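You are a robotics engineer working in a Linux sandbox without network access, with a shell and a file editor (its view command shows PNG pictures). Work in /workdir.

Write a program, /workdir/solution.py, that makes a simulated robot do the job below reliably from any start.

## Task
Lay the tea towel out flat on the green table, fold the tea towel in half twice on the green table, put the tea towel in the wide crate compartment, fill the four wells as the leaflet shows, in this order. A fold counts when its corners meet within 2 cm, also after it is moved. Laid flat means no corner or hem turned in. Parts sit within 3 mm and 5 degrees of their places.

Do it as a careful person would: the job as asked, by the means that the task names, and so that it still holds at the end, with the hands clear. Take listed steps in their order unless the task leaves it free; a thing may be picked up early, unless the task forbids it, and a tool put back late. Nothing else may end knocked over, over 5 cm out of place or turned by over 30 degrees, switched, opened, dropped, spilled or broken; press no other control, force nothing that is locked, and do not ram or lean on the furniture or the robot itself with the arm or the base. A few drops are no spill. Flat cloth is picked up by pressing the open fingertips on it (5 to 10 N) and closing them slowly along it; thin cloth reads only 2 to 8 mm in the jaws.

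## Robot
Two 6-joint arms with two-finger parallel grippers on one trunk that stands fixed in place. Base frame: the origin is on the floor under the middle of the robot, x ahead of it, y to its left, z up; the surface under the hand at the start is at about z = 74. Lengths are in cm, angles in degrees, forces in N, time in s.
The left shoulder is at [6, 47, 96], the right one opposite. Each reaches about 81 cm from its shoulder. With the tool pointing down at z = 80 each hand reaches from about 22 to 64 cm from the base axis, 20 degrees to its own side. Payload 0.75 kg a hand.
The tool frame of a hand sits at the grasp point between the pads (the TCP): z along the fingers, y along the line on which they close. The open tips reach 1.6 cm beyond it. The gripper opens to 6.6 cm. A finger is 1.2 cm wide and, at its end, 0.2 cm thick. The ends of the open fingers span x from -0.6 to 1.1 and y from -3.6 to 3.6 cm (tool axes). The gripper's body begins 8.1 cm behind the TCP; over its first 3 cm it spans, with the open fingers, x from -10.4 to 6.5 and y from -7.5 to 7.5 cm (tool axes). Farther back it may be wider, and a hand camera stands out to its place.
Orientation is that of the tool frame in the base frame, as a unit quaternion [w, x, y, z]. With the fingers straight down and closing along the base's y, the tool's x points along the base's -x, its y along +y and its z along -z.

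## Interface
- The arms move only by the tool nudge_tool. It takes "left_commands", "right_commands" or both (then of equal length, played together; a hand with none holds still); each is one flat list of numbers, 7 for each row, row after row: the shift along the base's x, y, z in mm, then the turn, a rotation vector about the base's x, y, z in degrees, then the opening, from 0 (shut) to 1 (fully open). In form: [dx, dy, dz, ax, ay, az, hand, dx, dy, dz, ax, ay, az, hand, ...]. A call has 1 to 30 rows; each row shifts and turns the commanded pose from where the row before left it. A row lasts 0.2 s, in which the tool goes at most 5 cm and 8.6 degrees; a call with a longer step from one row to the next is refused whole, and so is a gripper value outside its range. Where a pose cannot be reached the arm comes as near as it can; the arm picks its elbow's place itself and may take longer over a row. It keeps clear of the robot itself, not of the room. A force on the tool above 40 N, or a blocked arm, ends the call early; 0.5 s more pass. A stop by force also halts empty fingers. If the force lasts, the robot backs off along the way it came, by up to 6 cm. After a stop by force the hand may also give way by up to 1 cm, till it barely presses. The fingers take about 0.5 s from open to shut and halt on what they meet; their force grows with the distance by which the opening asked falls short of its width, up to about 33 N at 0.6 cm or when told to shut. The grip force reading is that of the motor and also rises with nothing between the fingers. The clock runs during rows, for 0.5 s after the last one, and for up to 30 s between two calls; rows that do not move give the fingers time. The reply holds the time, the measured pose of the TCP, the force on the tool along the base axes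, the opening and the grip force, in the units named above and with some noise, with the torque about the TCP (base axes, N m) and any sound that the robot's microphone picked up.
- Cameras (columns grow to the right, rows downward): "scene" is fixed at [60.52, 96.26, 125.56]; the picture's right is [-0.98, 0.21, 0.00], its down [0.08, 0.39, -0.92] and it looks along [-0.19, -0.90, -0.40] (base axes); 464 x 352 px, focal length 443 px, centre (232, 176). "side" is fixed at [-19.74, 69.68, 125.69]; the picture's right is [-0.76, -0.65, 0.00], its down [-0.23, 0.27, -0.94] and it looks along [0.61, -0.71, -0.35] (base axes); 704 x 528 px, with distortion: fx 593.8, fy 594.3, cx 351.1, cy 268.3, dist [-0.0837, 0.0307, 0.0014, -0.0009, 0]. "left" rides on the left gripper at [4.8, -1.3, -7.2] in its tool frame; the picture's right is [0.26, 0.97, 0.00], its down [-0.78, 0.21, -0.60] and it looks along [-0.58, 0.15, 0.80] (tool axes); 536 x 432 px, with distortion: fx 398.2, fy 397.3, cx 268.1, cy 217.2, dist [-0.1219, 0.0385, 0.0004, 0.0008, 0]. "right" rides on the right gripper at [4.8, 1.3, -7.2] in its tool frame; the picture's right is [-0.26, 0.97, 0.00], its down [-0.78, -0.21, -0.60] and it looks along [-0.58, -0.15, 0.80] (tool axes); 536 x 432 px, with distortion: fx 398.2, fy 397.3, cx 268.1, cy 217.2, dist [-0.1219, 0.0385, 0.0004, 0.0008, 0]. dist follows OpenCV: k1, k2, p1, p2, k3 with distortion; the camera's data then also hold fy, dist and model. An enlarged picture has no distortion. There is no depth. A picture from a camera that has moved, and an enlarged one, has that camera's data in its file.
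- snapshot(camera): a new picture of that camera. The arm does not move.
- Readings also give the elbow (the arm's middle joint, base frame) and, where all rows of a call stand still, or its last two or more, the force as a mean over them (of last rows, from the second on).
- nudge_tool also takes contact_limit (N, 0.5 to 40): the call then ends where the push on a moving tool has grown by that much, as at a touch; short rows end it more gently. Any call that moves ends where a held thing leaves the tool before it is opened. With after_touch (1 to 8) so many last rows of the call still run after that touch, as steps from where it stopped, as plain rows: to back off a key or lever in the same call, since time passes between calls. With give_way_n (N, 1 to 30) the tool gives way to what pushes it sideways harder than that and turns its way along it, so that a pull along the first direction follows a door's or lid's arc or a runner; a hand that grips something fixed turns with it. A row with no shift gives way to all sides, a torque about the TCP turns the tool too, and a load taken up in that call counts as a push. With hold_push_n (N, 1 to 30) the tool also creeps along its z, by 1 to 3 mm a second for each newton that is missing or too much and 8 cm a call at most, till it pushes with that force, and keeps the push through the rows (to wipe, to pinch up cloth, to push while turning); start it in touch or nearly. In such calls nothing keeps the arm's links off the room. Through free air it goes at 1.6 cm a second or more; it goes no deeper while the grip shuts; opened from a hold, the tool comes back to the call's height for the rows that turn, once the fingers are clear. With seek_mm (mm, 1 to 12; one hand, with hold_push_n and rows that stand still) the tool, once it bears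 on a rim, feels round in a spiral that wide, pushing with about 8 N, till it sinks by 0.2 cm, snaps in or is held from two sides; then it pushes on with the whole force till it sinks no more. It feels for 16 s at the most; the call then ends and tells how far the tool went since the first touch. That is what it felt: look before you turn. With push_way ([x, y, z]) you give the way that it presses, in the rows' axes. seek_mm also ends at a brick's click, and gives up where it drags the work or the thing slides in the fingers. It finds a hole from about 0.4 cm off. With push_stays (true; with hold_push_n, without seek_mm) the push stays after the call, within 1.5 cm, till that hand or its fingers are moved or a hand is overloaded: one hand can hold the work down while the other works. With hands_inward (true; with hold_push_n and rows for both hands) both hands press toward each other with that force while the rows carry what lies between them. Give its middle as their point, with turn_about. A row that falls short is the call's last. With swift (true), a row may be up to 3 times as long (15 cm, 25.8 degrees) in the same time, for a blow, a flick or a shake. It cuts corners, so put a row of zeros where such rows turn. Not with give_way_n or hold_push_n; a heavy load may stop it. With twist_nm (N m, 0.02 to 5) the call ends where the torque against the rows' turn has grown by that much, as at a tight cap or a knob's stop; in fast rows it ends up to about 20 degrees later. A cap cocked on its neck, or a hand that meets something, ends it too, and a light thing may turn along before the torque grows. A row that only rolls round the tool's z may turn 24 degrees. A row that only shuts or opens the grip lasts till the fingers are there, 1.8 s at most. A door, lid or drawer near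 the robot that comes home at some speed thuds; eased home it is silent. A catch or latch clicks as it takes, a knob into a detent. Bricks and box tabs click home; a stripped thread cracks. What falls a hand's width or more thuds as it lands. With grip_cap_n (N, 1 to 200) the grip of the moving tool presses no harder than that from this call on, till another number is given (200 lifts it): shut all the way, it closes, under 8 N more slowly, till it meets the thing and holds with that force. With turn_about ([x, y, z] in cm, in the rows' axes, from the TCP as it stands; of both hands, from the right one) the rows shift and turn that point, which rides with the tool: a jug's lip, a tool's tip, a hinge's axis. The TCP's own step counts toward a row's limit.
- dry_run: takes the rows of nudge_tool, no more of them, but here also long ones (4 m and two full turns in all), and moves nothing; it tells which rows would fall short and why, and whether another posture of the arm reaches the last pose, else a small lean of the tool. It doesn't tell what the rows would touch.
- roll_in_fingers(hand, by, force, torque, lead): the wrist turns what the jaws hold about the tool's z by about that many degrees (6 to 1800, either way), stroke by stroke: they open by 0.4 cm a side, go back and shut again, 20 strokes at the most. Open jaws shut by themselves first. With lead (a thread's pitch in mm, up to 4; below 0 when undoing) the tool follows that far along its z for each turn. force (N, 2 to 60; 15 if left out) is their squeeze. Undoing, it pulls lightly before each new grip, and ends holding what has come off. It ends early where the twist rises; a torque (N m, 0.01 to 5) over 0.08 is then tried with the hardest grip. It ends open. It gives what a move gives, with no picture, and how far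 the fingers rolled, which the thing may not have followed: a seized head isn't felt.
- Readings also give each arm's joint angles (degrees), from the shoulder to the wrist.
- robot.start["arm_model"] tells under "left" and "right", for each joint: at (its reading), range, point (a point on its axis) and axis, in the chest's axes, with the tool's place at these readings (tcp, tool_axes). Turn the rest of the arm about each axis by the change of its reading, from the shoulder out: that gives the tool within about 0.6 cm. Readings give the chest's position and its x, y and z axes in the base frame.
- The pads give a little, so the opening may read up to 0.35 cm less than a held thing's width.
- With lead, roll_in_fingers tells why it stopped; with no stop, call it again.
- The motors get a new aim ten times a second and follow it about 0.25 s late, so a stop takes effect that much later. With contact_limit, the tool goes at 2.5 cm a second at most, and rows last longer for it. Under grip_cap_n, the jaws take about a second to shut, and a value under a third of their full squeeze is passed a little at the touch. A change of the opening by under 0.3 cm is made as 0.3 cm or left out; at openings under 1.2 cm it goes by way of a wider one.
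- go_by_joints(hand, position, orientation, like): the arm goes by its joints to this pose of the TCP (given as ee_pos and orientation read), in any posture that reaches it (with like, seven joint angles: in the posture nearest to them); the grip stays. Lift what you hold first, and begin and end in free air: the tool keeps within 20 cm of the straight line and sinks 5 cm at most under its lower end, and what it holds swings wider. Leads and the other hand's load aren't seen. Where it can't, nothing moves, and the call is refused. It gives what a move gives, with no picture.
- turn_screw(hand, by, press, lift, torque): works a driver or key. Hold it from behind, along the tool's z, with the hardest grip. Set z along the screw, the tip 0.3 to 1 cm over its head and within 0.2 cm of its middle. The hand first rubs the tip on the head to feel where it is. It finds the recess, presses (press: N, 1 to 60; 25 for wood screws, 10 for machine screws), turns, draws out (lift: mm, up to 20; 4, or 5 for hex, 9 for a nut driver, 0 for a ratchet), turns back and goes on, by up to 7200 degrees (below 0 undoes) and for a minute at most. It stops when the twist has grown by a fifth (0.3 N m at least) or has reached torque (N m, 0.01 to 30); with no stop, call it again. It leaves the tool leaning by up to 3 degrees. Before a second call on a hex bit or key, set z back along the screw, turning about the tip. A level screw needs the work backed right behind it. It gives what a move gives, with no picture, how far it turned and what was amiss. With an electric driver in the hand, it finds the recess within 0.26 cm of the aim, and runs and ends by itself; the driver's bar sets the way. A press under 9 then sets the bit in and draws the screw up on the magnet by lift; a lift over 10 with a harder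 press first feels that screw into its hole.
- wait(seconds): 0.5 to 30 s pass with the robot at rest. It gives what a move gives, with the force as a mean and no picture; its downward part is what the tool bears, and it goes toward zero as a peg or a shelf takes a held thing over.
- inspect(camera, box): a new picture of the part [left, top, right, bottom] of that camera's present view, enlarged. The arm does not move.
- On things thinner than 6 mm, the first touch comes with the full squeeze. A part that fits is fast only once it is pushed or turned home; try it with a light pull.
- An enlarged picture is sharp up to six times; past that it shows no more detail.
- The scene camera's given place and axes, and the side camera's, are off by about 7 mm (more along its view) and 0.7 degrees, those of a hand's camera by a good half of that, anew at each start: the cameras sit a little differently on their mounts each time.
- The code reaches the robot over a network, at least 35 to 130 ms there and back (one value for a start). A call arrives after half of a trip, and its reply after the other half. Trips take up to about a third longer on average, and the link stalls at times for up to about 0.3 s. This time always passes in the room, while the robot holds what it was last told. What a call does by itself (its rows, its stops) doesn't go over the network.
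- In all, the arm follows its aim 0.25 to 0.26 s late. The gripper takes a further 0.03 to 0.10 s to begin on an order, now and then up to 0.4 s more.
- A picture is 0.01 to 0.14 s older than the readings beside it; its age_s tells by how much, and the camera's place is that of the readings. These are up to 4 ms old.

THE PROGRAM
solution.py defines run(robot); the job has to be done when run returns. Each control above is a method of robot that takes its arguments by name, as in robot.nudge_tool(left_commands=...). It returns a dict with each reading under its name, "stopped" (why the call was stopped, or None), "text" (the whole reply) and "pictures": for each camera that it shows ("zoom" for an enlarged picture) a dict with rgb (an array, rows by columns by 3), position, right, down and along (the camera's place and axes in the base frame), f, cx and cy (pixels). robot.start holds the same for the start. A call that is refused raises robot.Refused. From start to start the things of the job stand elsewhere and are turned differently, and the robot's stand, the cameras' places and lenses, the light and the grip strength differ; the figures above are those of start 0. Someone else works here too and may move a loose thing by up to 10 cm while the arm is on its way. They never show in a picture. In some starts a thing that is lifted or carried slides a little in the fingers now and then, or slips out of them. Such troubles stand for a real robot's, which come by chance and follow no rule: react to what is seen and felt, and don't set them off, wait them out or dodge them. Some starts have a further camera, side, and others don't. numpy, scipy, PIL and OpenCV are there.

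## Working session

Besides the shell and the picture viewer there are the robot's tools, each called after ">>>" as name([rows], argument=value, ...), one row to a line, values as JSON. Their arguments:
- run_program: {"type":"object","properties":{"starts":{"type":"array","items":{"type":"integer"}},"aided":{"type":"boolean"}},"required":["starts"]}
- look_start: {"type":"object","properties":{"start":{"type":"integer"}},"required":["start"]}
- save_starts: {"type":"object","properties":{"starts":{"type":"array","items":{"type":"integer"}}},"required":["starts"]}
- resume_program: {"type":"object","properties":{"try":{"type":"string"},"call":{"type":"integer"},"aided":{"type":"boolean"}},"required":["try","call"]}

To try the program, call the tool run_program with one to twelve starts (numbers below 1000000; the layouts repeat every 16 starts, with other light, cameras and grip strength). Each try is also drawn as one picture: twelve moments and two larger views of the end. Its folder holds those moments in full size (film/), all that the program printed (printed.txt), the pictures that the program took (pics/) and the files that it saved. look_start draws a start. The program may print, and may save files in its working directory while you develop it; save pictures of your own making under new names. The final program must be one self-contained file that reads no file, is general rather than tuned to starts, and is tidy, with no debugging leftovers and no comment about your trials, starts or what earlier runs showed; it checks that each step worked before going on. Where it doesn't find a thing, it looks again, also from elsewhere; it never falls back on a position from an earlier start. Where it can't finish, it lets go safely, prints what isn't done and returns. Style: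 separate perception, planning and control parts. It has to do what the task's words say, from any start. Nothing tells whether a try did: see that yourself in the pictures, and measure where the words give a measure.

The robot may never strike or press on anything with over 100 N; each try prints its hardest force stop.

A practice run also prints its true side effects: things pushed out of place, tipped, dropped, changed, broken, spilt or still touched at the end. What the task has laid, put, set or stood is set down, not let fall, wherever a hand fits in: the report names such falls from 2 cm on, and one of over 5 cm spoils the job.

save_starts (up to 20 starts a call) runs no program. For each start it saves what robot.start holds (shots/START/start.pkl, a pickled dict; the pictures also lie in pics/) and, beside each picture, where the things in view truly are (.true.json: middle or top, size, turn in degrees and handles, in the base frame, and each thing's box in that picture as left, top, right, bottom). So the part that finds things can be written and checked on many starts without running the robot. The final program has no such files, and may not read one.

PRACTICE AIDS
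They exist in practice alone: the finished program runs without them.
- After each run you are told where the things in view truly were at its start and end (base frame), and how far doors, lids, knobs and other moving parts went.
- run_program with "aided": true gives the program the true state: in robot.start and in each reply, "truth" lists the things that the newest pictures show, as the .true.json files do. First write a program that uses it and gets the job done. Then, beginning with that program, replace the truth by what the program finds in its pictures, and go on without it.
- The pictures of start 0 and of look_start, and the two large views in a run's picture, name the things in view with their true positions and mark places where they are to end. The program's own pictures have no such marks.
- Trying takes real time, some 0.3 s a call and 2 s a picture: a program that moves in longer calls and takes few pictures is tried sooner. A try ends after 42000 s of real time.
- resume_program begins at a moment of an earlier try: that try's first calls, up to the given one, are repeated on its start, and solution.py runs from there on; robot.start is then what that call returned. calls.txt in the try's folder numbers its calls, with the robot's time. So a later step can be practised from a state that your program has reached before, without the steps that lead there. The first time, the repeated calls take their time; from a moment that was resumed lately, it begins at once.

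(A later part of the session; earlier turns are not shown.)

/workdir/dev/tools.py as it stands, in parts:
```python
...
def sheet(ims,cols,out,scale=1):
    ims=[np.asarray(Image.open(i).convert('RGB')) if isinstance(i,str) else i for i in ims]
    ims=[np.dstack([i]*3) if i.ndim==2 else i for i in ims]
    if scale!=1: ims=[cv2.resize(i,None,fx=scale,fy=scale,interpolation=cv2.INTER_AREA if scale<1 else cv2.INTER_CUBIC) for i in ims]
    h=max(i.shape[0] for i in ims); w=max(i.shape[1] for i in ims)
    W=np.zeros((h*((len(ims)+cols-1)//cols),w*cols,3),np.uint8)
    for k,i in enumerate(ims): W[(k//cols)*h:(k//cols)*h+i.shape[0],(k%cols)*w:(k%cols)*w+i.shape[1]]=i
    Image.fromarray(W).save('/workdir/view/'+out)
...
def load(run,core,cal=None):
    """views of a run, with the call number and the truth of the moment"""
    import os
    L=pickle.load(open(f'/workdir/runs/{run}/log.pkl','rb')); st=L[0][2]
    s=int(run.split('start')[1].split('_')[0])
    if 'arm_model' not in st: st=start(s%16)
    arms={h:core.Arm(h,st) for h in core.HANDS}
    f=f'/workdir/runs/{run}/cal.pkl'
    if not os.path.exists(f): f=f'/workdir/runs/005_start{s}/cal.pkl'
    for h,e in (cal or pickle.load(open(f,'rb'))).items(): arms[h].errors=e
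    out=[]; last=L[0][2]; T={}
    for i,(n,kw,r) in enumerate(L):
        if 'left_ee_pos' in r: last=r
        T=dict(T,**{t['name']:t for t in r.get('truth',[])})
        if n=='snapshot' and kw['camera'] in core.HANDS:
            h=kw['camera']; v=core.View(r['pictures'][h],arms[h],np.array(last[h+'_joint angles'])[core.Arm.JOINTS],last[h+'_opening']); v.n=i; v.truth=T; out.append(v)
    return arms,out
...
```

>>> run_program(starts=[3,5,19,21,35,37,51,53,67,69,83,85], aided=true)

```text
start 3: the program ran to its end; ended at 158 s after 88 calls; force stops 0; side effects: gs towel is still touched; picture: runs/011_start3/film.png
truly, at the start (base frame, cm): tea towel middle [43.0, 4.9, 75.8], its own corners [[34.0, 12.2, 74.1], [42.1, 11.3, 74.1], [55.5, 14.3, 74.1], [46.7, -12.0, 74.1]], 29% lying open; green table top [55.0, -4.0, 74.0], turned 90.0 degrees; wide crate compartment top [42.0, -30.5, 74.5], turned -90.0 degrees; candle tin middle [43.8, 35.1, 76.8], turned 0.0 degrees; wax melt bar middle [58.6, 25.3, 77.7], turned -157.0 degrees; blue matchbox middle [29.1, 26.2, 76.8], turned 148.0 degrees; small oil bottle middle [48.1, 42.6, 77.8], turned -111.0 degrees; gift crate middle [42.0, -34.0, 75.8], turned -90.0 degrees
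truly, at the end (base frame, cm): tea towel middle [45.6, 9.6, 74.2], its own corners [[60.4, -14.0, 74.1], [31.3, -9.8, 74.1], [31.7, 32.8, 74.1], [59.1, 28.6, 77.8]], 97% lying open; green table top [55.0, -4.0, 74.0], turned 90.0 degrees; wide crate compartment top [42.0, -30.5, 74.5], turned -90.0 degrees; candle tin middle [42.8, 34.0, 76.8], turned -6.0 degrees; wax melt bar middle [60.0, 49.7, 77.7], turned -179.0 degrees; blue matchbox middle [66.6, 41.8, 76.8], turned 175.0 degrees; small oil bottle middle [48.1, 42.6, 77.8], turned -111.0 degrees; leaflet middle [74.0, -25.0, 87.3], turned -84.0 degrees; gift crate middle [42.0, -34.0, 75.8], turned -90.0 degrees

  File "solution.py", line 660, in sure
    now={h:make(h,k) for h in todo}; pinch(g,now,look=False,above=7,rows=5); G.update(now)
           ~~~~^^^^^
  File "solution.py", line 704, in make
    return edge(g,h,C[a]+u*(side+.3*k),out,inner+.3*k,w+.3*k,-90*s[h])
  File "solution.py", line 672, in edge
    G=arch(g,h,e-along(out)*(inner-w/2),out,w,0,want); G.update(inner=inner); return G
  File "solution.py", line 634, in arch
    if best is None: raise Failure('no pinch %s %s'%(h,c))
                     ^^^^^^^^^^^^^^^^^^^^^^^^^^^^^^^^^^^^^
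<run_path>.Failure: no pinch right [ 59.33 -11.73]

start 5: the program ran to its end; ended at 257 s after 150 calls; force stops 0; side effects: none; picture: runs/011_start5/film.png
truly, at the start (base frame, cm): tea towel middle [46.6, 11.8, 75.9], its own corners [[38.0, 18.8, 74.1], [46.6, 19.0, 74.1], [59.8, 20.1, 76.7], [50.5, -5.8, 74.1]], 28% lying open; green table top [54.9, -4.0, 74.0], turned 90.0 degrees; wide crate compartment top [42.0, -30.5, 74.5], turned -90.0 degrees; candle tin middle [59.0, 48.4, 76.8], turned -82.0 degrees; wax melt bar middle [28.0, 35.3, 77.7], turned -161.0 degrees; blue matchbox middle [40.6, 21.9, 76.8], turned -156.0 degrees; small oil bottle middle [34.4, 40.6, 77.8], turned -174.0 degrees
truly, at the end (base frame, cm): tea towel middle [41.7, -21.7, 75.9], its own corners [[37.5, -11.4, 74.3], [36.0, -7.3, 74.1], [32.4, -20.3, 74.7], [30.8, -26.8, 75.9]], 25% lying open; green table top [54.9, -4.0, 74.0], turned 90.0 degrees; wide crate compartment top [42.0, -30.5, 74.5], turned -90.0 degrees; candle tin middle [59.0, 48.4, 76.8], turned -82.0 degrees; wax melt bar middle [48.2, 50.4, 77.7], turned -174.0 degrees; blue matchbox middle [65.9, 38.4, 76.8], turned 172.0 degrees; small oil bottle middle [36.1, 50.2, 77.8], turned -156.0 degrees; gift crate middle [42.0, -34.0, 75.8], turned -90.0 degrees

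start 19: the program ran to its end; ended at 229 s after 134 calls; force stops 0; side effects: none; picture: runs/011_start19/film.png
truly, at the start (base frame, cm): tea towel middle [43.0, 4.9, 75.8], its own corners [[34.0, 12.1, 74.1], [42.1, 11.3, 74.1], [55.5, 14.3, 74.1], [46.7, -12.0, 74.1]], 29% lying open; green table top [54.9, -4.0, 74.0], turned 90.0 degrees; wide crate compartment top [42.0, -30.5, 74.5], turned -90.0 degrees; candle tin middle [43.8, 35.1, 76.8], turned 0.0 degrees; wax melt bar middle [58.6, 25.2, 77.7], turned -157.0 degrees; blue matchbox middle [29.1, 26.2, 76.8], turned 148.0 degrees; small oil bottle middle [48.1, 42.6, 77.8], turned -111.0 degrees; gift crate middle [42.0, -34.0, 75.8], turned -90.0 degrees
truly, at the end (base frame, cm): tea towel middle [37.6, 4.5, 74.7], its own corners [[37.2, -8.9, 75.6], [30.6, -8.9, 74.1], [39.8, 15.3, 75.5], [33.1, -0.2, 74.4]], 28% lying open; green table top [54.9, -4.0, 74.0], turned 90.0 degrees; wide crate compartment top [42.0, -30.5, 74.5], turned -90.0 degrees; candle tin middle [38.3, 49.1, 76.8], turned 21.0 degrees; wax melt bar middle [59.9, 49.8, 77.7], turned -177.0 degrees; blue matchbox middle [66.7, 41.9, 76.8], turned 175.0 degrees; small oil bottle middle [48.1, 42.6, 77.8], turned -111.0 degrees; gift crate middle [42.0, -34.0, 75.8], turned -90.0 degrees
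.n)
  File "solution.py", line 660, in sure
    now={h:make(h,k) for h in todo}; pinch(g,now,look=False,above=7,rows=5); G.update(now)
           ~~~~^^^^^
  File "solution.py", line 733, in make
    return edge(g,h,c-across(u)*side,heading(-u),inner+.3*k,w+.3*k,0)
  File "solution.py", line 672, in edge
    G=arch(g,h,e-along(out)*(inner-w/2),out,w,0,want); G.update(inner=inner); return G
  File "solution.py", line 634, in arch
    if best is None: raise Failure('no pinch %s %s'%(h,c))
                     ^^^^^^^^^^^^^^^^^^^^^^^^^^^^^^^^^^^^^
<run_path>.Failure: no pinch right [42.05  9.12]

start 21: the program ran to its end; ended at 157 s after 93 calls; force stops 0; side effects: gs towel is still touched; picture: runs/011_start21/film.png
truly, at the start (base frame, cm): tea towel middle [46.6, 11.8, 75.9], its own corners [[38.0, 18.8, 74.1], [46.6, 19.0, 74.1], [59.8, 20.1, 76.7], [50.5, -5.8, 74.1]], 28% lying open; green table top [54.9, -4.0, 74.0], turned 90.0 degrees; wide crate compartment top [42.0, -30.5, 74.5], turned -90.0 degrees; candle tin middle [59.0, 48.4, 76.8], turned -82.0 degrees; wax melt bar middle [28.0, 35.3, 77.7], turned -161.0 degrees; blue matchbox middle [40.6, 21.9, 76.8], turned -156.0 degrees; small oil bottle middle [34.4, 40.6, 77.8], turned -174.0 degrees; gift crate middle [42.0, -34.0, 75.8], turned -90.0 degrees
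truly, at the end (base frame, cm): tea towel middle [43.5, 5.8, 78.1], its own corners [[24.7, -10.2, 74.1], [25.4, 18.3, 74.1], [53.8, 10.8, 99.5], [62.6, 4.7, 75.4]], 58% lying open; green table top [54.9, -4.0, 74.0], turned 90.0 degrees; wide crate compartment top [42.0, -30.5, 74.5], turned -90.0 degrees; candle tin middle [59.0, 48.4, 76.8], turned -82.0 degrees; wax melt bar middle [48.0, 50.4, 77.7], turned -175.0 degrees; blue matchbox middle [66.1, 38.5, 76.8], turned 172.0 degrees; small oil bottle middle [36.1, 50.3, 77.8], turned -154.0 degrees
Traceback (most recent call last):
  File "solution.py", line 521, in run
    main(tap)
    ~~~~^^^^^
  File "solution.py", line 693, in main
    e=heading(C[0]-C[1]); R=sure(g,lambda h,k:cpinch(g,h,1,e+225,k),['right'])['right']
                            ~~~~^^^^^^^^^^^^^^^^^^^^^^^^^^^^^^^^^^^^^^^^^^^^^^
  File "solution.py", line 665, in sure
    raise Failure('no grip')
<run_path>.Failure: no grip

start 35: the program ran to its end; ended at 244 s after 150 calls; force stops 0; side effects: none; picture: runs/011_start35/film.png
truly, at the start (base frame, cm): tea towel middle [43.0, 4.9, 75.8], its own corners [[34.0, 12.1, 74.1], [42.1, 11.3, 74.1], [55.5, 14.3, 74.1], [46.7, -12.0, 74.1]], 29% lying open; green table top [54.9, -4.0, 74.0], turned 90.0 degrees; wide crate compartment top [42.0, -30.5, 74.5], turned -90.0 degrees; candle tin middle [43.8, 35.1, 76.8], turned 0.0 degrees; wax melt bar middle [58.6, 25.2, 77.7], turned -157.0 degrees; blue matchbox middle [29.1, 26.2, 76.8], turned 148.0 degrees; small oil bottle middle [48.1, 42.6, 77.8], turned -111.0 degrees; gift crate middle [42.0, -34.0, 75.8], turned -90.0 degrees
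truly, at the end (base frame, cm): tea towel middle [42.4, -22.6, 76.1], its own corners [[37.1, -6.7, 76.0], [38.5, -5.3, 75.5], [37.3, -21.4, 75.7], [31.4, -25.7, 74.6]], 23% lying open; green table top [54.9, -4.0, 74.0], turned 90.0 degrees; wide crate compartment top [42.0, -30.5, 74.5], turned -90.0 degrees; candle tin middle [38.2, 48.8, 76.8], turned 21.0 degrees; wax melt bar middle [60.5, 49.5, 77.7], turned -176.0 degrees; blue matchbox middle [66.3, 42.0, 76.8], turned 175.0 degrees; small oil bottle middle [48.1, 42.6, 77.8], turned -111.0 degrees; gift crate middle [42.0, -34.0, 75.8], turned -90.0 degrees; leaflet middle [74.0, -25.1, 87.3], turned -84.0 degrees

start 37: the program ran to its end; ended at 221 s after 126 calls; force stops 0; side effects: none; picture: runs/011_start37/film.png
truly, at the start (base frame, cm): tea towel middle [46.5, 11.8, 75.9], its own corners [[38.0, 18.8, 74.1], [46.6, 19.0, 74.1], [59.7, 20.2, 76.7], [50.5, -5.7, 74.1]], 28% lying open; green table top [55.0, -4.0, 74.0], turned 90.0 degrees; wide crate compartment top [42.0, -30.5, 74.5], turned -90.0 degrees; candle tin middle [59.0, 48.4, 76.8], turned -82.0 degrees; wax melt bar middle [28.0, 35.3, 77.7], turned -161.0 degrees; blue matchbox middle [40.5, 21.9, 76.8], turned -156.0 degrees; small oil bottle middle [34.4, 40.6, 77.8], turned -174.0 degrees
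truly, at the end (base frame, cm): tea towel middle [35.5, 6.0, 74.7], its own corners [[33.8, -6.9, 76.0], [29.3, -7.0, 74.1], [27.2, 16.3, 74.1], [32.8, -2.5, 74.7]], 30% lying open; green table top [55.0, -4.0, 74.0], turned 90.0 degrees; wide crate compartment top [42.0, -30.5, 74.5], turned -90.0 degrees; candle tin middle [59.0, 48.4, 76.8], turned -82.0 degrees; wax melt bar middle [24.0, 35.4, 74.9], turned 136.0 degrees; blue matchbox middle [66.1, 38.6, 76.8], turned 172.0 degrees; small oil bottle middle [35.9, 50.0, 77.8], turned -155.0 degrees; gift crate middle [42.0, -34.0, 75.8], turned -90.0 degrees
.n)
  File "solution.py", line 660, in sure
    now={h:make(h,k) for h in todo}; pinch(g,now,look=False,above=7,rows=5); G.update(now)
           ~~~~^^^^^
  File "solution.py", line 733, in make
    return edge(g,h,c-across(u)*side,heading(-u),inner+.3*k,w+.3*k,0)
  File "solution.py", line 672, in edge
    G=arch(g,h,e-along(out)*(inner-w/2),out,w,0,want); G.update(inner=inner); return G
  File "solution.py", line 634, in arch
    if best is None: raise Failure('no pinch %s %s'%(h,c))
                     ^^^^^^^^^^^^^^^^^^^^^^^^^^^^^^^^^^^^^
<run_path>.Failure: no pinch right [37.65 11.97]

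start 51: the program ran to its end; ended at 243 s after 149 calls; force stops 0; side effects: none; picture: runs/011_start51/film.png
truly, at the start (base frame, cm): tea towel middle [43.0, 4.9, 75.8], its own corners [[34.0, 12.1, 74.1], [42.1, 11.3, 74.1], [55.5, 14.3, 74.1], [46.7, -12.0, 74.1]], 29% lying open; green table top [54.9, -4.0, 74.0], turned 90.0 degrees; wide crate compartment top [42.0, -30.5, 74.5], turned -90.0 degrees; candle tin middle [43.8, 35.1, 76.8], turned 0.0 degrees; wax melt bar middle [58.6, 25.2, 77.7], turned -157.0 degrees; blue matchbox middle [29.1, 26.2, 76.8], turned 148.0 degrees; small oil bottle middle [48.1, 42.6, 77.8], turned -111.0 degrees; gift crate middle [42.0, -34.0, 75.8], turned -90.0 degrees
truly, at the end (base frame, cm): tea towel middle [41.3, -20.4, 75.8], its own corners [[39.2, -9.9, 74.7], [40.0, -4.1, 74.1], [28.7, -20.9, 74.8], [32.1, -25.3, 74.8]], 29% lying open; green table top [54.9, -4.0, 74.0], turned 90.0 degrees; wide crate compartment top [42.0, -30.5, 74.5], turned -90.0 degrees; candle tin middle [38.4, 48.8, 76.8], turned 21.0 degrees; wax melt bar middle [59.9, 49.8, 77.7], turned -177.0 degrees; blue matchbox middle [66.4, 41.9, 76.8], turned 175.0 degrees; small oil bottle middle [48.1, 42.6, 77.8], turned -111.0 degrees; gift crate middle [42.0, -34.0, 75.8], turned -90.0 degrees; leaflet middle [74.0, -25.1, 87.3], turned -84.0 degrees

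start 53: the program ran to its end; ended at 283 s after 166 calls; force stops 0; side effects: none; picture: runs/011_start53/film.png
truly, at the start (base frame, cm): tea towel middle [46.6, 11.8, 75.9], its own corners [[38.0, 18.8, 74.1], [46.6, 19.0, 74.1], [59.8, 20.1, 76.7], [50.5, -5.8, 74.1]], 28% lying open; green table top [54.9, -4.0, 74.0], turned 90.0 degrees; wide crate compartment top [42.0, -30.5, 74.5], turned -90.0 degrees; candle tin middle [59.0, 48.4, 76.8], turned -82.0 degrees; wax melt bar middle [28.0, 35.3, 77.7], turned -161.0 degrees; blue matchbox middle [40.6, 21.9, 76.8], turned -156.0 degrees; small oil bottle middle [34.4, 40.6, 77.8], turned -174.0 degrees
truly, at the end (base frame, cm): tea towel middle [42.2, -22.3, 76.0], its own corners [[39.2, -12.5, 74.6], [36.5, -7.6, 74.1], [30.7, -26.4, 76.4], [28.7, -26.4, 75.6]], 26% lying open; green table top [54.9, -4.0, 74.0], turned 90.0 degrees; wide crate compartment top [42.0, -30.5, 74.5], turned -90.0 degrees; candle tin middle [59.0, 48.4, 76.8], turned -82.0 degrees; wax melt bar middle [48.1, 50.4, 77.7], turned -176.0 degrees; blue matchbox middle [65.7, 38.4, 76.8], turned 172.0 degrees; small oil bottle middle [36.2, 50.3, 77.8], turned -155.0 degrees; gift crate middle [42.0, -34.0, 75.8], turned -90.0 degrees; leaflet middle [73.3, -38.4, 87.3], turned -97.0 degrees

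start 67: the program ran to its end; ended at 253 s after 149 calls; force stops 0; side effects: none; picture: runs/011_start67/film.png
truly, at the start (base frame, cm): tea towel middle [43.0, 4.9, 75.8], its own corners [[34.0, 12.1, 74.1], [42.1, 11.3, 74.1], [55.5, 14.3, 74.1], [46.7, -12.0, 74.1]], 29% lying open; green table top [54.9, -4.0, 74.0], turned 90.0 degrees; wide crate compartment top [42.0, -30.5, 74.5], turned -90.0 degrees; candle tin middle [43.8, 35.1, 76.8], turned 0.0 degrees; wax melt bar middle [58.6, 25.2, 77.7], turned -157.0 degrees; blue matchbox middle [29.1, 26.2, 76.8], turned 148.0 degrees; small oil bottle middle [48.1, 42.6, 77.8], turned -111.0 degrees
truly, at the end (base frame, cm): tea towel middle [36.1, 9.9, 74.7], its own corners [[35.3, -1.9, 75.4], [31.6, -2.1, 74.2], [30.5, 13.5, 74.6], [31.9, 4.9, 78.2]], 24% lying open; green table top [54.9, -4.0, 74.0], turned 90.0 degrees; wide crate compartment top [42.0, -30.5, 74.5], turned -90.0 degrees; candle tin middle [50.2, 29.8, 76.8], turned 0.0 degrees; wax melt bar middle [60.0, 49.8, 77.7], turned -177.0 degrees; blue matchbox middle [66.6, 41.8, 76.8], turned 175.0 degrees; small oil bottle middle [48.1, 42.6, 77.8], turned -111.0 degrees
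.n)
  File "solution.py", line 660, in sure
    now={h:make(h,k) for h in todo}; pinch(g,now,look=False,above=7,rows=5); G.update(now)
           ~~~~^^^^^
  File "solution.py", line 733, in make
    return edge(g,h,c-across(u)*side,heading(-u),inner+.3*k,w+.3*k,0)
  File "solution.py", line 672, in edge
    G=arch(g,h,e-along(out)*(inner-w/2),out,w,0,want); G.update(inner=inner); return G
  File "solution.py", line 634, in arch
    if best is None: raise Failure('no pinch %s %s'%(h,c))
                     ^^^^^^^^^^^^^^^^^^^^^^^^^^^^^^^^^^^^^
<run_path>.Failure: no pinch right [36.51 10.81]

start 69: the program ran to its end; ended at 250 s after 149 calls; force stops 0; side effects: none; picture: runs/011_start69/film.png
truly, at the start (base frame, cm): tea towel middle [46.6, 11.8, 75.9], its own corners [[38.0, 18.8, 74.1], [46.6, 19.0, 74.1], [59.8, 20.1, 76.7], [50.5, -5.8, 74.1]], 28% lying open; green table top [54.9, -4.0, 74.0], turned 90.0 degrees; wide crate compartment top [42.0, -30.5, 74.5], turned -90.0 degrees; candle tin middle [59.0, 48.4, 76.8], turned -82.0 degrees; wax melt bar middle [28.0, 35.3, 77.7], turned -161.0 degrees; blue matchbox middle [40.6, 21.9, 76.8], turned -156.0 degrees; small oil bottle middle [34.4, 40.6, 77.8], turned -174.0 degrees; gift crate middle [42.0, -34.0, 75.8], turned -90.0 degrees
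truly, at the end (base frame, cm): tea towel middle [44.0, -25.3, 76.3], its own corners [[53.5, -10.6, 74.9], [51.5, -10.0, 74.1], [43.9, -26.4, 75.3], [42.9, -33.5, 74.6]], 26% lying open; green table top [54.9, -4.0, 74.0], turned 90.0 degrees; wide crate compartment top [42.0, -30.5, 74.5], turned -90.0 degrees; candle tin middle [59.0, 48.4, 76.8], turned -82.0 degrees; wax melt bar middle [48.2, 50.5, 77.7], turned -176.0 degrees; blue matchbox middle [65.9, 38.7, 76.8], turned 171.0 degrees; small oil bottle middle [36.1, 50.3, 77.8], turned -156.0 degrees; gift crate middle [42.0, -34.0, 75.8], turned -90.0 degrees

start 83: the program ran to its end; ended at 199 s after 127 calls; force stops 0; side effects: none; picture: runs/011_start83/film.png
truly, at the start (base frame, cm): tea towel middle [43.0, 4.9, 75.8], its own corners [[34.0, 12.2, 74.1], [42.1, 11.3, 74.1], [55.5, 14.3, 74.1], [46.7, -12.0, 74.1]], 29% lying open; green table top [55.0, -4.0, 74.0], turned 90.0 degrees; wide crate compartment top [42.0, -30.5, 74.5], turned -90.0 degrees; candle tin middle [43.8, 35.1, 76.8], turned 0.0 degrees; wax melt bar middle [58.6, 25.3, 77.7], turned -157.0 degrees; blue matchbox middle [29.1, 26.2, 76.8], turned 148.0 degrees; small oil bottle middle [48.1, 42.6, 77.8], turned -111.0 degrees; gift crate middle [42.0, -34.0, 75.8], turned -90.0 degrees
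truly, at the end (base frame, cm): tea towel middle [37.3, 4.7, 74.7], its own corners [[37.3, -7.8, 75.4], [31.3, -8.0, 74.1], [33.2, 12.8, 74.2], [39.0, -4.4, 76.9]], 29% lying open; green table top [55.0, -4.0, 74.0], turned 90.0 degrees; wide crate compartment top [42.0, -30.5, 74.5], turned -90.0 degrees; candle tin middle [37.8, 48.3, 76.8], turned 21.0 degrees; wax melt bar middle [59.9, 49.6, 77.7], turned -177.0 degrees; blue matchbox middle [66.3, 41.6, 76.8], turned 175.0 degrees; small oil bottle middle [48.1, 42.6, 77.8], turned -111.0 degrees; gift crate middle [42.0, -34.0, 75.8], turned -90.0 degrees
.n)
  File "solution.py", line 660, in sure
    now={h:make(h,k) for h in todo}; pinch(g,now,look=False,above=7,rows=5); G.update(now)
           ~~~~^^^^^
  File "solution.py", line 733, in make
    return edge(g,h,c-across(u)*side,heading(-u),inner+.3*k,w+.3*k,0)
  File "solution.py", line 672, in edge
    G=arch(g,h,e-along(out)*(inner-w/2),out,w,0,want); G.update(inner=inner); return G
  File "solution.py", line 634, in arch
    if best is None: raise Failure('no pinch %s %s'%(h,c))
                     ^^^^^^^^^^^^^^^^^^^^^^^^^^^^^^^^^^^^^
<run_path>.Failure: no pinch right [41.76  9.82]

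start 85: the program ran to its end; ended at 270 s after 150 calls; force stops 0; side effects: none; picture: runs/011_start85/film.png
truly, at the start (base frame, cm): tea towel middle [46.6, 11.8, 75.9], its own corners [[38.0, 18.8, 74.1], [46.6, 19.0, 74.1], [59.8, 20.1, 76.7], [50.5, -5.8, 74.1]], 28% lying open; green table top [54.9, -4.0, 74.0], turned 90.0 degrees; wide crate compartment top [42.0, -30.5, 74.5], turned -90.0 degrees; candle tin middle [59.0, 48.4, 76.8], turned -82.0 degrees; wax melt bar middle [28.0, 35.3, 77.7], turned -161.0 degrees; blue matchbox middle [40.6, 21.9, 76.8], turned -156.0 degrees; small oil bottle middle [34.4, 40.6, 77.8], turned -174.0 degrees; gift crate middle [42.0, -34.0, 75.8], turned -90.0 degrees
truly, at the end (base frame, cm): tea towel middle [44.1, -22.1, 76.2], its own corners [[41.5, -5.8, 74.4], [45.6, -6.2, 75.2], [36.4, -22.0, 74.6], [44.9, -30.9, 74.6]], 26% lying open; green table top [54.9, -4.0, 74.0], turned 90.0 degrees; wide crate compartment top [42.0, -30.5, 74.5], turned -90.0 degrees; candle tin middle [59.0, 48.4, 76.8], turned -82.0 degrees; wax melt bar middle [48.3, 50.3, 77.7], turned -175.0 degrees; blue matchbox middle [65.9, 38.7, 76.8], turned 172.0 degrees; small oil bottle middle [36.3, 50.3, 77.8], turned -158.0 degrees; gift crate middle [42.0, -34.0, 75.8], turned -90.0 degrees
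```

```bash
cd /workdir; cat > dev/show.py <<'E'
import sys,re,glob
run=sys.argv[1]; pat=re.compile(sys.argv[2]); only=sys.argv[3].split(',') if len(sys.argv)>3 else None
for d in sorted(glob.glob(f'/workdir/runs/{run}_start*'),key=lambda d:int(d.split('start')[1].split('_')[0])):
    s=d.split('start')[1]
    if only and s not in only: continue
    print('==',s)
    for l in open(d+'/dev.txt').read().replace('\n ',' ').split('\n'):
        if pat.search(l): print(re.sub(r' +',' ',l.replace(', 74.1]',']').replace(', ',' '))[:int(sys.argv[4]) if len(sys.argv)>4 else 170])
E
python3 dev/show.py 011 'lay2|variant|r\] (gripped|held1|FOLD1|gripped2|FOLD2) open'; tail -qn1 runs/011_start{5,53}/dev.txt | cut -c1-30
```

```text
== 3
[80 140s 591r] lay2 open 0.98 top 75.4 [[57.7 -14.2] [28.8 -9.9] [28.3 31.8] [59.0 30.4]]
[80 140s 591r] FOLD1 variant 0
== 5
[80 150s 616r] lay2 open 0.98 top 75.1 [[58.2 -12.8] [27.2 -10.6] [27.7 33.4] [58.8 32.1 74.3]]
[80 150s 616r] FOLD1 variant 1
[87 163s 673r] gripped open 0.89 top 77.7 [[56.5 -12.7 74.9] [29.6 -10.8] [30.4 33.9] [57.2 29.3 76.3]]
[95 170s 717r] held1 open 0.49 top 77.1 [[33.5 -10.3 75.6] [29.6 -10.5] [28.4 34.1] [33.2 31.6 74.9]]
[100 174s 739r] FOLD1 open 0.49 top 76.5 [[33.6 -10.1 76.5] [29.7 -10.4] [28.4 34.1] [34.5 32.2 75.4]]
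[104 178s 750r] FOLD2 variant 1
[114 194s 833r] gripped2 open 0.45 top 84.1 [[33.8 -7.1 76.4] [29.7 -7.4] [29.0 34.0 81.5] [35.0 32.2 82.6]]
[125 213s 1007r] FOLD2 open 0.25 top 78.0 [[33.9 -7.7 74.8] [29.8 -7.5] [28.6 -5.4 75.4] [35.3 -6.2 75.8]]
[127 217s 1014r] MOVE variant 0
== 19
[87 153s 690r] lay2 open 0.98 top 75.5 [[58.9 -11.8] [28.1 -11.0] [27.3 32.1 74.2] [56.4 33.4]]
[87 153s 690r] FOLD1 variant 2
[94 179s 838r] gripped open 0.86 top 78.1 [[56.6 -11.9 74.3] [29.8 -10.6] [30.6 33.8] [54.7 33.4 75.1]]
[102 185s 886r] held1 open 0.51 top 76.9 [[37.6 -9.6 74.7] [30.4 -9.4] [27.0 34.2] [35.4 35.2 74.4]]
[107 189s 911r] FOLD1 open 0.52 top 77.6 [[37.3 -9.4 75.3] [30.4 -9.4] [26.9 34.4] [33.2 34.5 77.6]]
[111 192s 920r] FOLD2 variant 2
[121 213s 1052r] gripped2 open 0.5 top 81.9 [[37.5 -8.7 75.2] [30.6 -8.9] [26.3 35.2] [31.9 34.8 75.6]]
[132 226s 1150r] FOLD2 open 0.28 top 77.2 [[37.2 -8.9 75.6] [30.6 -8.9] [39.8 15.3 75.5] [33.1 -0.2 74.4]]
[134 229s 1158r] MOVE variant 0
== 21
== 35
[80 135s 536r] lay2 open 0.99 top 75.3 [[59.1 -13.0] [28.0 -11.5] [27.8 31.5] [58.5 31.9]]
[80 135s 536r] FOLD1 variant 0
[87 156s 647r] gripped open 0.93 top 77.5 [[58.0 -13.3 75.1] [30.8 -12.1] [29.7 32.1] [58.9 30.9 76.6]]
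[95 162s 692r] held1 open 0.53 top 76.2 [[33.7 -11.3 75.5] [30.4 -11.7] [27.8 32.6] [32.8 32.7 75.3]]
[100 167s 714r] FOLD1 open 0.53 top 75.8 [[31.5 -11.2 75.5] [30.5 -11.6] [27.9 32.5] [31.4 32.8 75.1]]
[104 170s 722r] FOLD2 variant 1
[114 184s 797r] gripped2 open 0.48 top 82.6 [[31.4 -8.3 75.5] [30.4 -8.8] [28.6 33.2 79.8] [31.8 32.9 81.9]]
[125 198s 886r] FOLD2 open 0.28 top 77.7 [[31.2 -8.5 74.9] [30.4 -9.0] [28.0 -6.4 75.1] [32.2 -8.0 75.4]]
[127 201s 893r] MOVE variant 1
== 37
[80 142s 562r] lay2 open 0.98 top 75.5 [[58.1 -12.5] [27.2 -10.6] [27.8 33.7 74.6] [58.7 32.7 75.5]]
[80 142s 562r] FOLD1 variant 1
[87 161s 674r] gripped open 0.9 top 78.1 [[56.6 -12.0 75.0] [29.7 -10.6] [30.8 34.5] [56.8 31.4 78.0]]
[95 167s 732r] held1 open 0.47 top 77.3 [[33.5 -9.9 75.5] [29.9 -10.0] [28.5 34.6 74.2] [32.7 33.1 77.2]]
[100 181s 803r] FOLD1 open 0.48 top 76.7 [[34.0 -9.9 76.4] [29.8 -10.0] [28.3 34.7] [28.7 30.8 74.5]]
[104 184s 811r] FOLD2 variant 2
[113 204s 943r] gripped2 open 0.46 top 82.9 [[33.8 -6.8 76.2] [29.3 -7.0] [28.4 37.3 75.1] [29.0 29.2 79.9]]
[124 217s 1057r] FOLD2 open 0.3 top 78.0 [[33.8 -6.9 76.0] [29.3 -7.0] [27.2 16.3] [32.8 -2.5 74.7]]
[126 221s 1064r] MOVE variant 1
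== 51
[80 139s 561r] lay2 open 0.99 top 75.5 [[59.3 -13.2] [28.6 -11.6] [28.2 31.2] [58.7 31.9]]
[80 139s 561r] FOLD1 variant 2
[87 160s 686r] gripped open 0.85 top 77.4 [[56.7 -13.1 74.3] [30.6 -11.6] [31.6 33.0] [56.0 32.1 74.6]]
[95 166s 735r] held1 open 0.51 top 76.8 [[37.8 -10.6 74.4] [31.1 -10.6] [28.8 33.5] [37.4 34.3 74.4]]
[100 170s 768r] FOLD1 open 0.51 top 76.5 [[37.6 -10.0 75.6] [31.5 -10.4] [28.5 33.6] [34.9 34.1 76.4]]
[104 174s 776r] FOLD2 variant 0
[114 189s 847r] gripped2 open 0.47 top 83.2 [[37.5 -7.2 75.8] [31.5 -7.7] [33.0 35.4 75.3] [34.4 33.9 83.2]]
[125 202s 932r] FOLD2 open 0.25 top 77.7 [[37.7 -7.8 74.5] [31.3 -7.8] [31.6 -2.1 74.5] [37.3 -8.3 75.2]]
[127 206s 939r] MOVE variant 2
== 53
[88 154s 646r] lay2 open 1.0 top 75.5 [[58.0 -12.7] [27.3 -10.8] [28.5 33.7 75.5] [59.4 32.4 75.2]]
[88 154s 646r] FOLD1 variant 3
[103 187s 826r] gripped open 0.94 top 78.9 [[59.9 -11.2 75.2] [33.0 -13.2] [30.0 31.3 75.1] [58.0 29.7 78.9]]
[111 194s 874r] held1 open 0.48 top 77.5 [[36.4 -9.1 75.0] [32.6 -12.9] [27.7 31.1 74.6] [30.8 28.9 77.5]]
[116 198s 901r] FOLD1 open 0.48 top 76.4 [[38.1 -10.4 75.6] [32.5 -13.0] [29.4 31.2 74.3] [29.5 29.9 75.2]]
[120 203s 914r] FOLD2 variant 1
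[130 223s 1042r] gripped2 open 0.45 top 85.0 [[37.3 -7.6 75.9] [32.0 -10.0] [29.6 31.1 81.0] [30.1 29.9 84.8]]
[141 236s 1157r] FOLD2 open 0.25 top 79.0 [[36.4 -8.8 75.7] [31.8 -10.2] [35.2 -6.3 76.7] [34.9 -9.2 76.4]]
[143 240s 1164r] MOVE variant 2
== 67
[87 160s 753r] lay2 open 0.93 top 78.3 [[57.3 -14.5] [27.4 -11.2] [28.1 31.7 74.5] [53.3 27.2]]
[87 160s 753r] FOLD1 variant 0
[94 174s 819r] gripped open 0.89 top 78.3 [[56.7 -14.1 75.6] [29.7 -12.4] [29.9 31.7 74.2] [54.8 26.3 76.0]]
[102 181s 869r] held1 open 0.49 top 76.7 [[32.9 -10.1 74.7] [31.0 -9.5 74.5] [23.4 33.7 74.2] [31.0 31.5 74.3]]
[107 195s 946r] FOLD1 open 0.49 top 76.6 [[33.5 -9.9 75.6] [30.6 -9.8 74.3] [23.4 33.7 74.2] [31.2 31.4 75.7]]
[111 199s 957r] FOLD2 variant 2
[120 213s 1046r] gripped2 open 0.44 top 82.5 [[34.3 -6.9 75.5] [30.9 -7.0 74.3] [27.9 36.2] [28.7 33.2 80.6]]
[131 228s 1141r] FOLD2 open 0.24 top 78.1 [[34.7 -7.0 75.4] [30.9 -7.1 74.2] [31.7 9.1 74.8] [31.0 -1.1 77.8]]
[133 231s 1149r] MOVE variant 2
== 69
[80 140s 556r] lay2 open 0.98 top 75.2 [[57.8 -12.8] [27.2 -10.4] [27.8 33.5 74.2] [58.7 31.9]]
[80 140s 556r] FOLD1 variant 1
[87 162s 671r] gripped open 0.91 top 77.0 [[56.8 -12.5 75.5] [30.2 -11.0] [30.5 33.7] [58.2 30.6 76.7]]
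[95 168s 724r] held1 open 0.49 top 76.6 [[33.8 -10.5 75.3] [29.8 -11.0] [30.0 33.5] [34.2 32.7 76.6]]
[100 172s 748r] FOLD1 open 0.5 top 76.3 [[27.9 -10.1 74.6] [29.7 -11.4] [30.0 33.5 74.2] [32.5 33.8 76.3]]
[104 175s 755r] FOLD2 variant 0
[113 188s 812r] gripped2 open 0.49 top 83.5 [[28.1 -7.4 74.6] [29.9 -8.7] [29.5 35.5] [34.1 34.1 83.5]]
[124 202s 905r] FOLD2 open 0.29 top 77.7 [[28.1 -7.6 74.5] [29.9 -8.9] [27.3 11.8] [30.8 -8.3 74.5]]
[126 206s 912r] MOVE variant 0
== 83
[80 135s 579r] lay2 open 0.99 top 75.5 [[58.9 -13.3] [27.9 -11.2] [28.0 31.0] [58.6 31.9]]
[80 135s 579r] FOLD1 variant 2
[87 153s 673r] gripped open 0.87 top 77.9 [[56.2 -13.3 74.2] [30.0 -11.2] [31.6 33.1] [56.7 32.0 75.1]]
[95 158s 715r] held1 open 0.51 top 77.1 [[37.7 -10.0 74.3] [31.1 -10.0] [26.6 33.3] [35.9 34.4 74.5]]
[100 163s 735r] FOLD1 open 0.52 top 77.1 [[37.2 -9.8 75.5] [31.3 -10.0] [26.5 33.3] [34.6 34.1 76.9]]
[104 166s 743r] FOLD2 variant 1
[114 181s 836r] gripped2 open 0.5 top 84.0 [[37.3 -7.4 75.5] [31.4 -7.8] [25.9 35.6] [34.2 32.3 84.0]]
[125 195s 947r] FOLD2 open 0.29 top 78.2 [[37.3 -7.8 75.4] [31.3 -8.0] [33.2 12.8 74.2] [39.0 -4.4 76.9]]
[127 199s 955r] MOVE variant 1
== 85
[80 143s 591r] lay2 open 0.99 top 75.4 [[57.8 -13.0] [27.4 -10.7] [27.6 33.2] [59.1 32.3]]
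[80 143s 591r] FOLD1 variant 3
[87 165s 690r] gripped open 0.94 top 78.1 [[56.4 -10.9 75.7] [29.5 -11.3] [29.6 32.9] [57.6 29.8 76.3]]
[95 171s 741r] held1 open 0.48 top 76.3 [[31.7 -9.0 74.5] [28.9 -11.1] [29.0 33.2] [30.8 31.3 74.8]]
[100 185s 814r] FOLD1 open 0.5 top 75.9 [[27.8 -9.1 75.5] [29.4 -11.0] [29.1 33.3] [29.6 31.9 75.9]]
[104 190s 826r] FOLD2 variant 2
[114 210s 956r] gripped2 open 0.48 top 81.9 [[27.5 -7.2 75.4] [29.7 -9.0] [29.0 34.8] [30.5 32.2 78.0]]
[125 227s 1079r] FOLD2 open 0.33 top 78.3 [[27.5 -8.1 75.4] [29.8 -9.6] [26.4 15.4] [28.2 0.0 76.1]]
[127 231s 1088r] MOVE variant 2
[150 256s 1346r] end open 0.25
[166 283s 1485r] end open 0.26
```

```bash
cd /workdir/dev; python3 - <<'E'
from tools import *
ims=[]
for s in (35,5,51,85):
    L=pickle.load(open(f'/workdir/runs/011_start{s}/log.pkl','rb'))
    for i in (89,90,93,94,98,99):
        n,kw,r=L[i]; im=np.ascontiguousarray(r['pictures'][kw['camera']]['rgb']).copy(); cv2.putText(im,f'{s}:{i} {kw["camera"][0]}',(5,25),0,.9,(255,255,0),2); ims.append(im)
sheet(ims,6,'a.png',.6)
E
```

```text
(no output)
```

View /workdir/view/a.png

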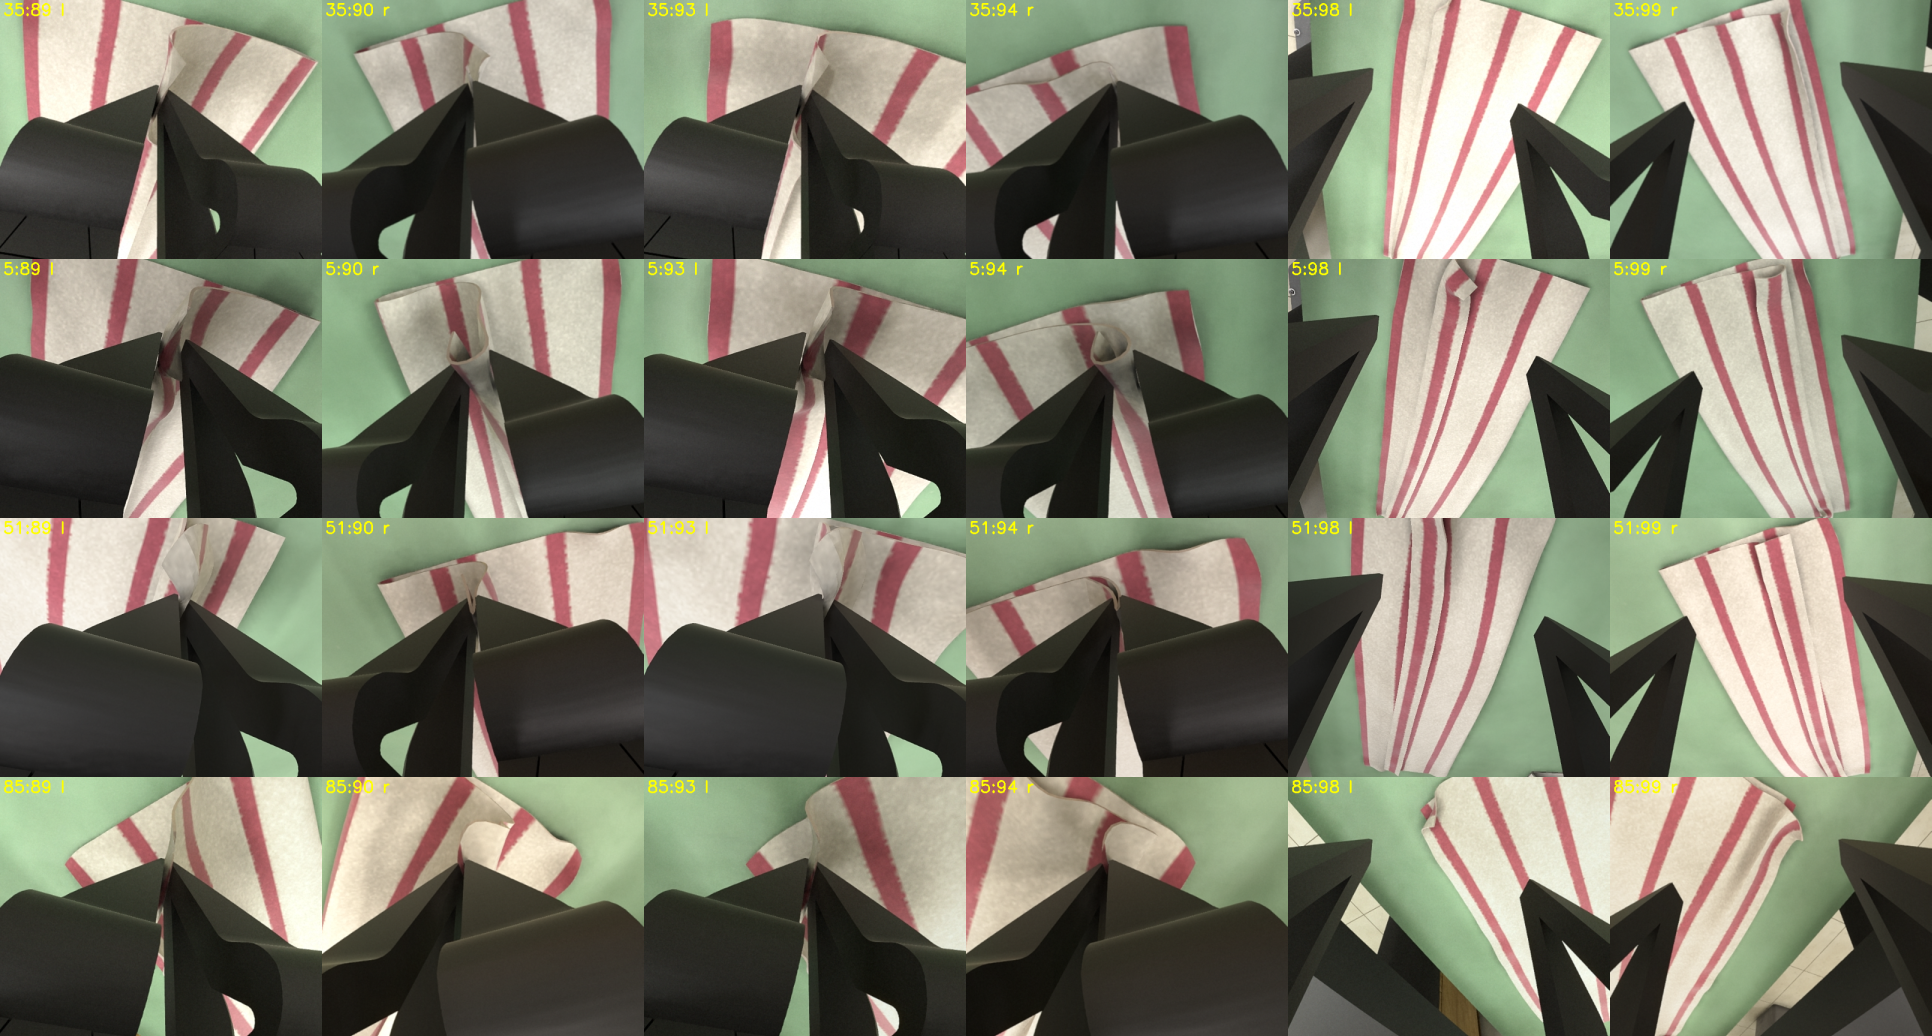

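```bash
cd /workdir; python3 - <<'E'
import re,glob
for s in (5,19,35,37,51,53,67,69,83,85,21):
    out=[]
    for l in open(f'runs/011_start{s}/dev.txt'):
        m=re.search(r'\] (shut|up) ([lr]) \[\s*(\S+)\s+(\S+)\s+(\S+)\s*\].* op (\S+)',l)
        if m and float(m[5])<80 and m[1]=='shut': out.append(f'{m[2]}{float(m[5]):.2f}')
        if 'TRY' in l: out.append(str(re.findall(r'\((\d\.\d+),',l)).replace("'",''))
        if 'variant' in l: out.append('|'+l.split()[-3][-1]+':'+l.split()[-1])
    print(s,' '.join(out))
E
cd dev; python3 - <<'E'
from tools import *
ims=[]
for s in (35,5,69,85):
    L=pickle.load(open(f'/workdir/runs/011_start{s}/log.pkl','rb'))
    idx=[i for i,(n,kw,r) in enumerate(L) if n=='snapshot' and kw['camera'] in('left','right') and i>104][:6]
    for i in idx:
        n,kw,r=L[i]; im=np.ascontiguousarray(r['pictures'][kw['camera']]['rgb']).copy(); cv2.putText(im,f'{s}:{i} {kw["camera"][0]}',(5,25),0,.9,(255,255,0),2); ims.append(im)
sheet(ims,6,'a.png',.6)
E
```

```text
5 l75.90 r76.17 [0.18, 0.24] r76.00 [0.24] |1:1 l75.72 r76.27 [0.99, 1.08] |2:1 l75.82 [0.31] |E:0 r76.23 [0.33]
19 l75.69 r75.82 [0.0, 0.21] l75.79 r77.86 [0.21] r76.08 [0.21] |1:2 l75.68 r75.93 [0.27, 0.27] |2:2 l75.71 [0.25] |E:0
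35 l75.86 r75.71 [0.16, 0.24] r76.03 [0.24] |1:0 l75.86 r75.91 [0.16, 0.2] |2:1 l75.77 [0.68] |E:1 r76.16 [0.36]
37 l75.87 r76.07 [0.15, 0.19] r75.85 [0.18] |1:1 l75.70 r76.20 [0.3, 1.02] |2:2 l75.84 [0.28] |E:1
51 l75.60 r75.69 [0.19, 0.22] r76.10 [0.24] |1:2 l75.53 r75.91 [0.24, 0.24] |2:0 l75.61 [0.38] |E:2 r76.11 [1.02]
53 l76.09 r76.11 [0.18, 0.22] r76.06 [0.0] r76.05 [0.25] |1:3 l75.93 r76.24 [0.18, 0.04] l77.52 r76.22 [0.25] |2:1 l75.91 [0.32] |E:2 r76.05 [0.29]
67 l75.77 r75.83 [0.19, 0.19] r76.08 [0.0] r75.90 [0.29] |1:0 l75.66 r75.86 [0.82, 0.22] |2:2 l75.72 [0.77] |E:2 r76.35 [0.0] r76.45 [0.0]
69 l75.77 r76.16 [0.18, 0.22] r75.91 [0.22] |1:1 l75.74 r76.15 [1.12, 0.29] |2:0 l75.74 [0.25] |E:0 r76.17 [0.25]
83 l75.66 r75.59 [0.23, 0.23] r75.96 [0.23] |1:2 l75.65 r75.66 [0.27, 0.27] |2:1 l75.76 [0.35] |E:1
85 l75.82 r76.07 [0.16, 0.24] r75.89 [0.22] |1:3 l75.81 r76.08 [0.22, 0.24] |2:2 l75.84 [0.22] |E:2 r76.25 [0.43]
21 l75.63 r76.03 [0.17, 0.19] r75.79 [0.0] r75.82 [0.0] r75.74 [0.0] r76.06 [0.0]
```

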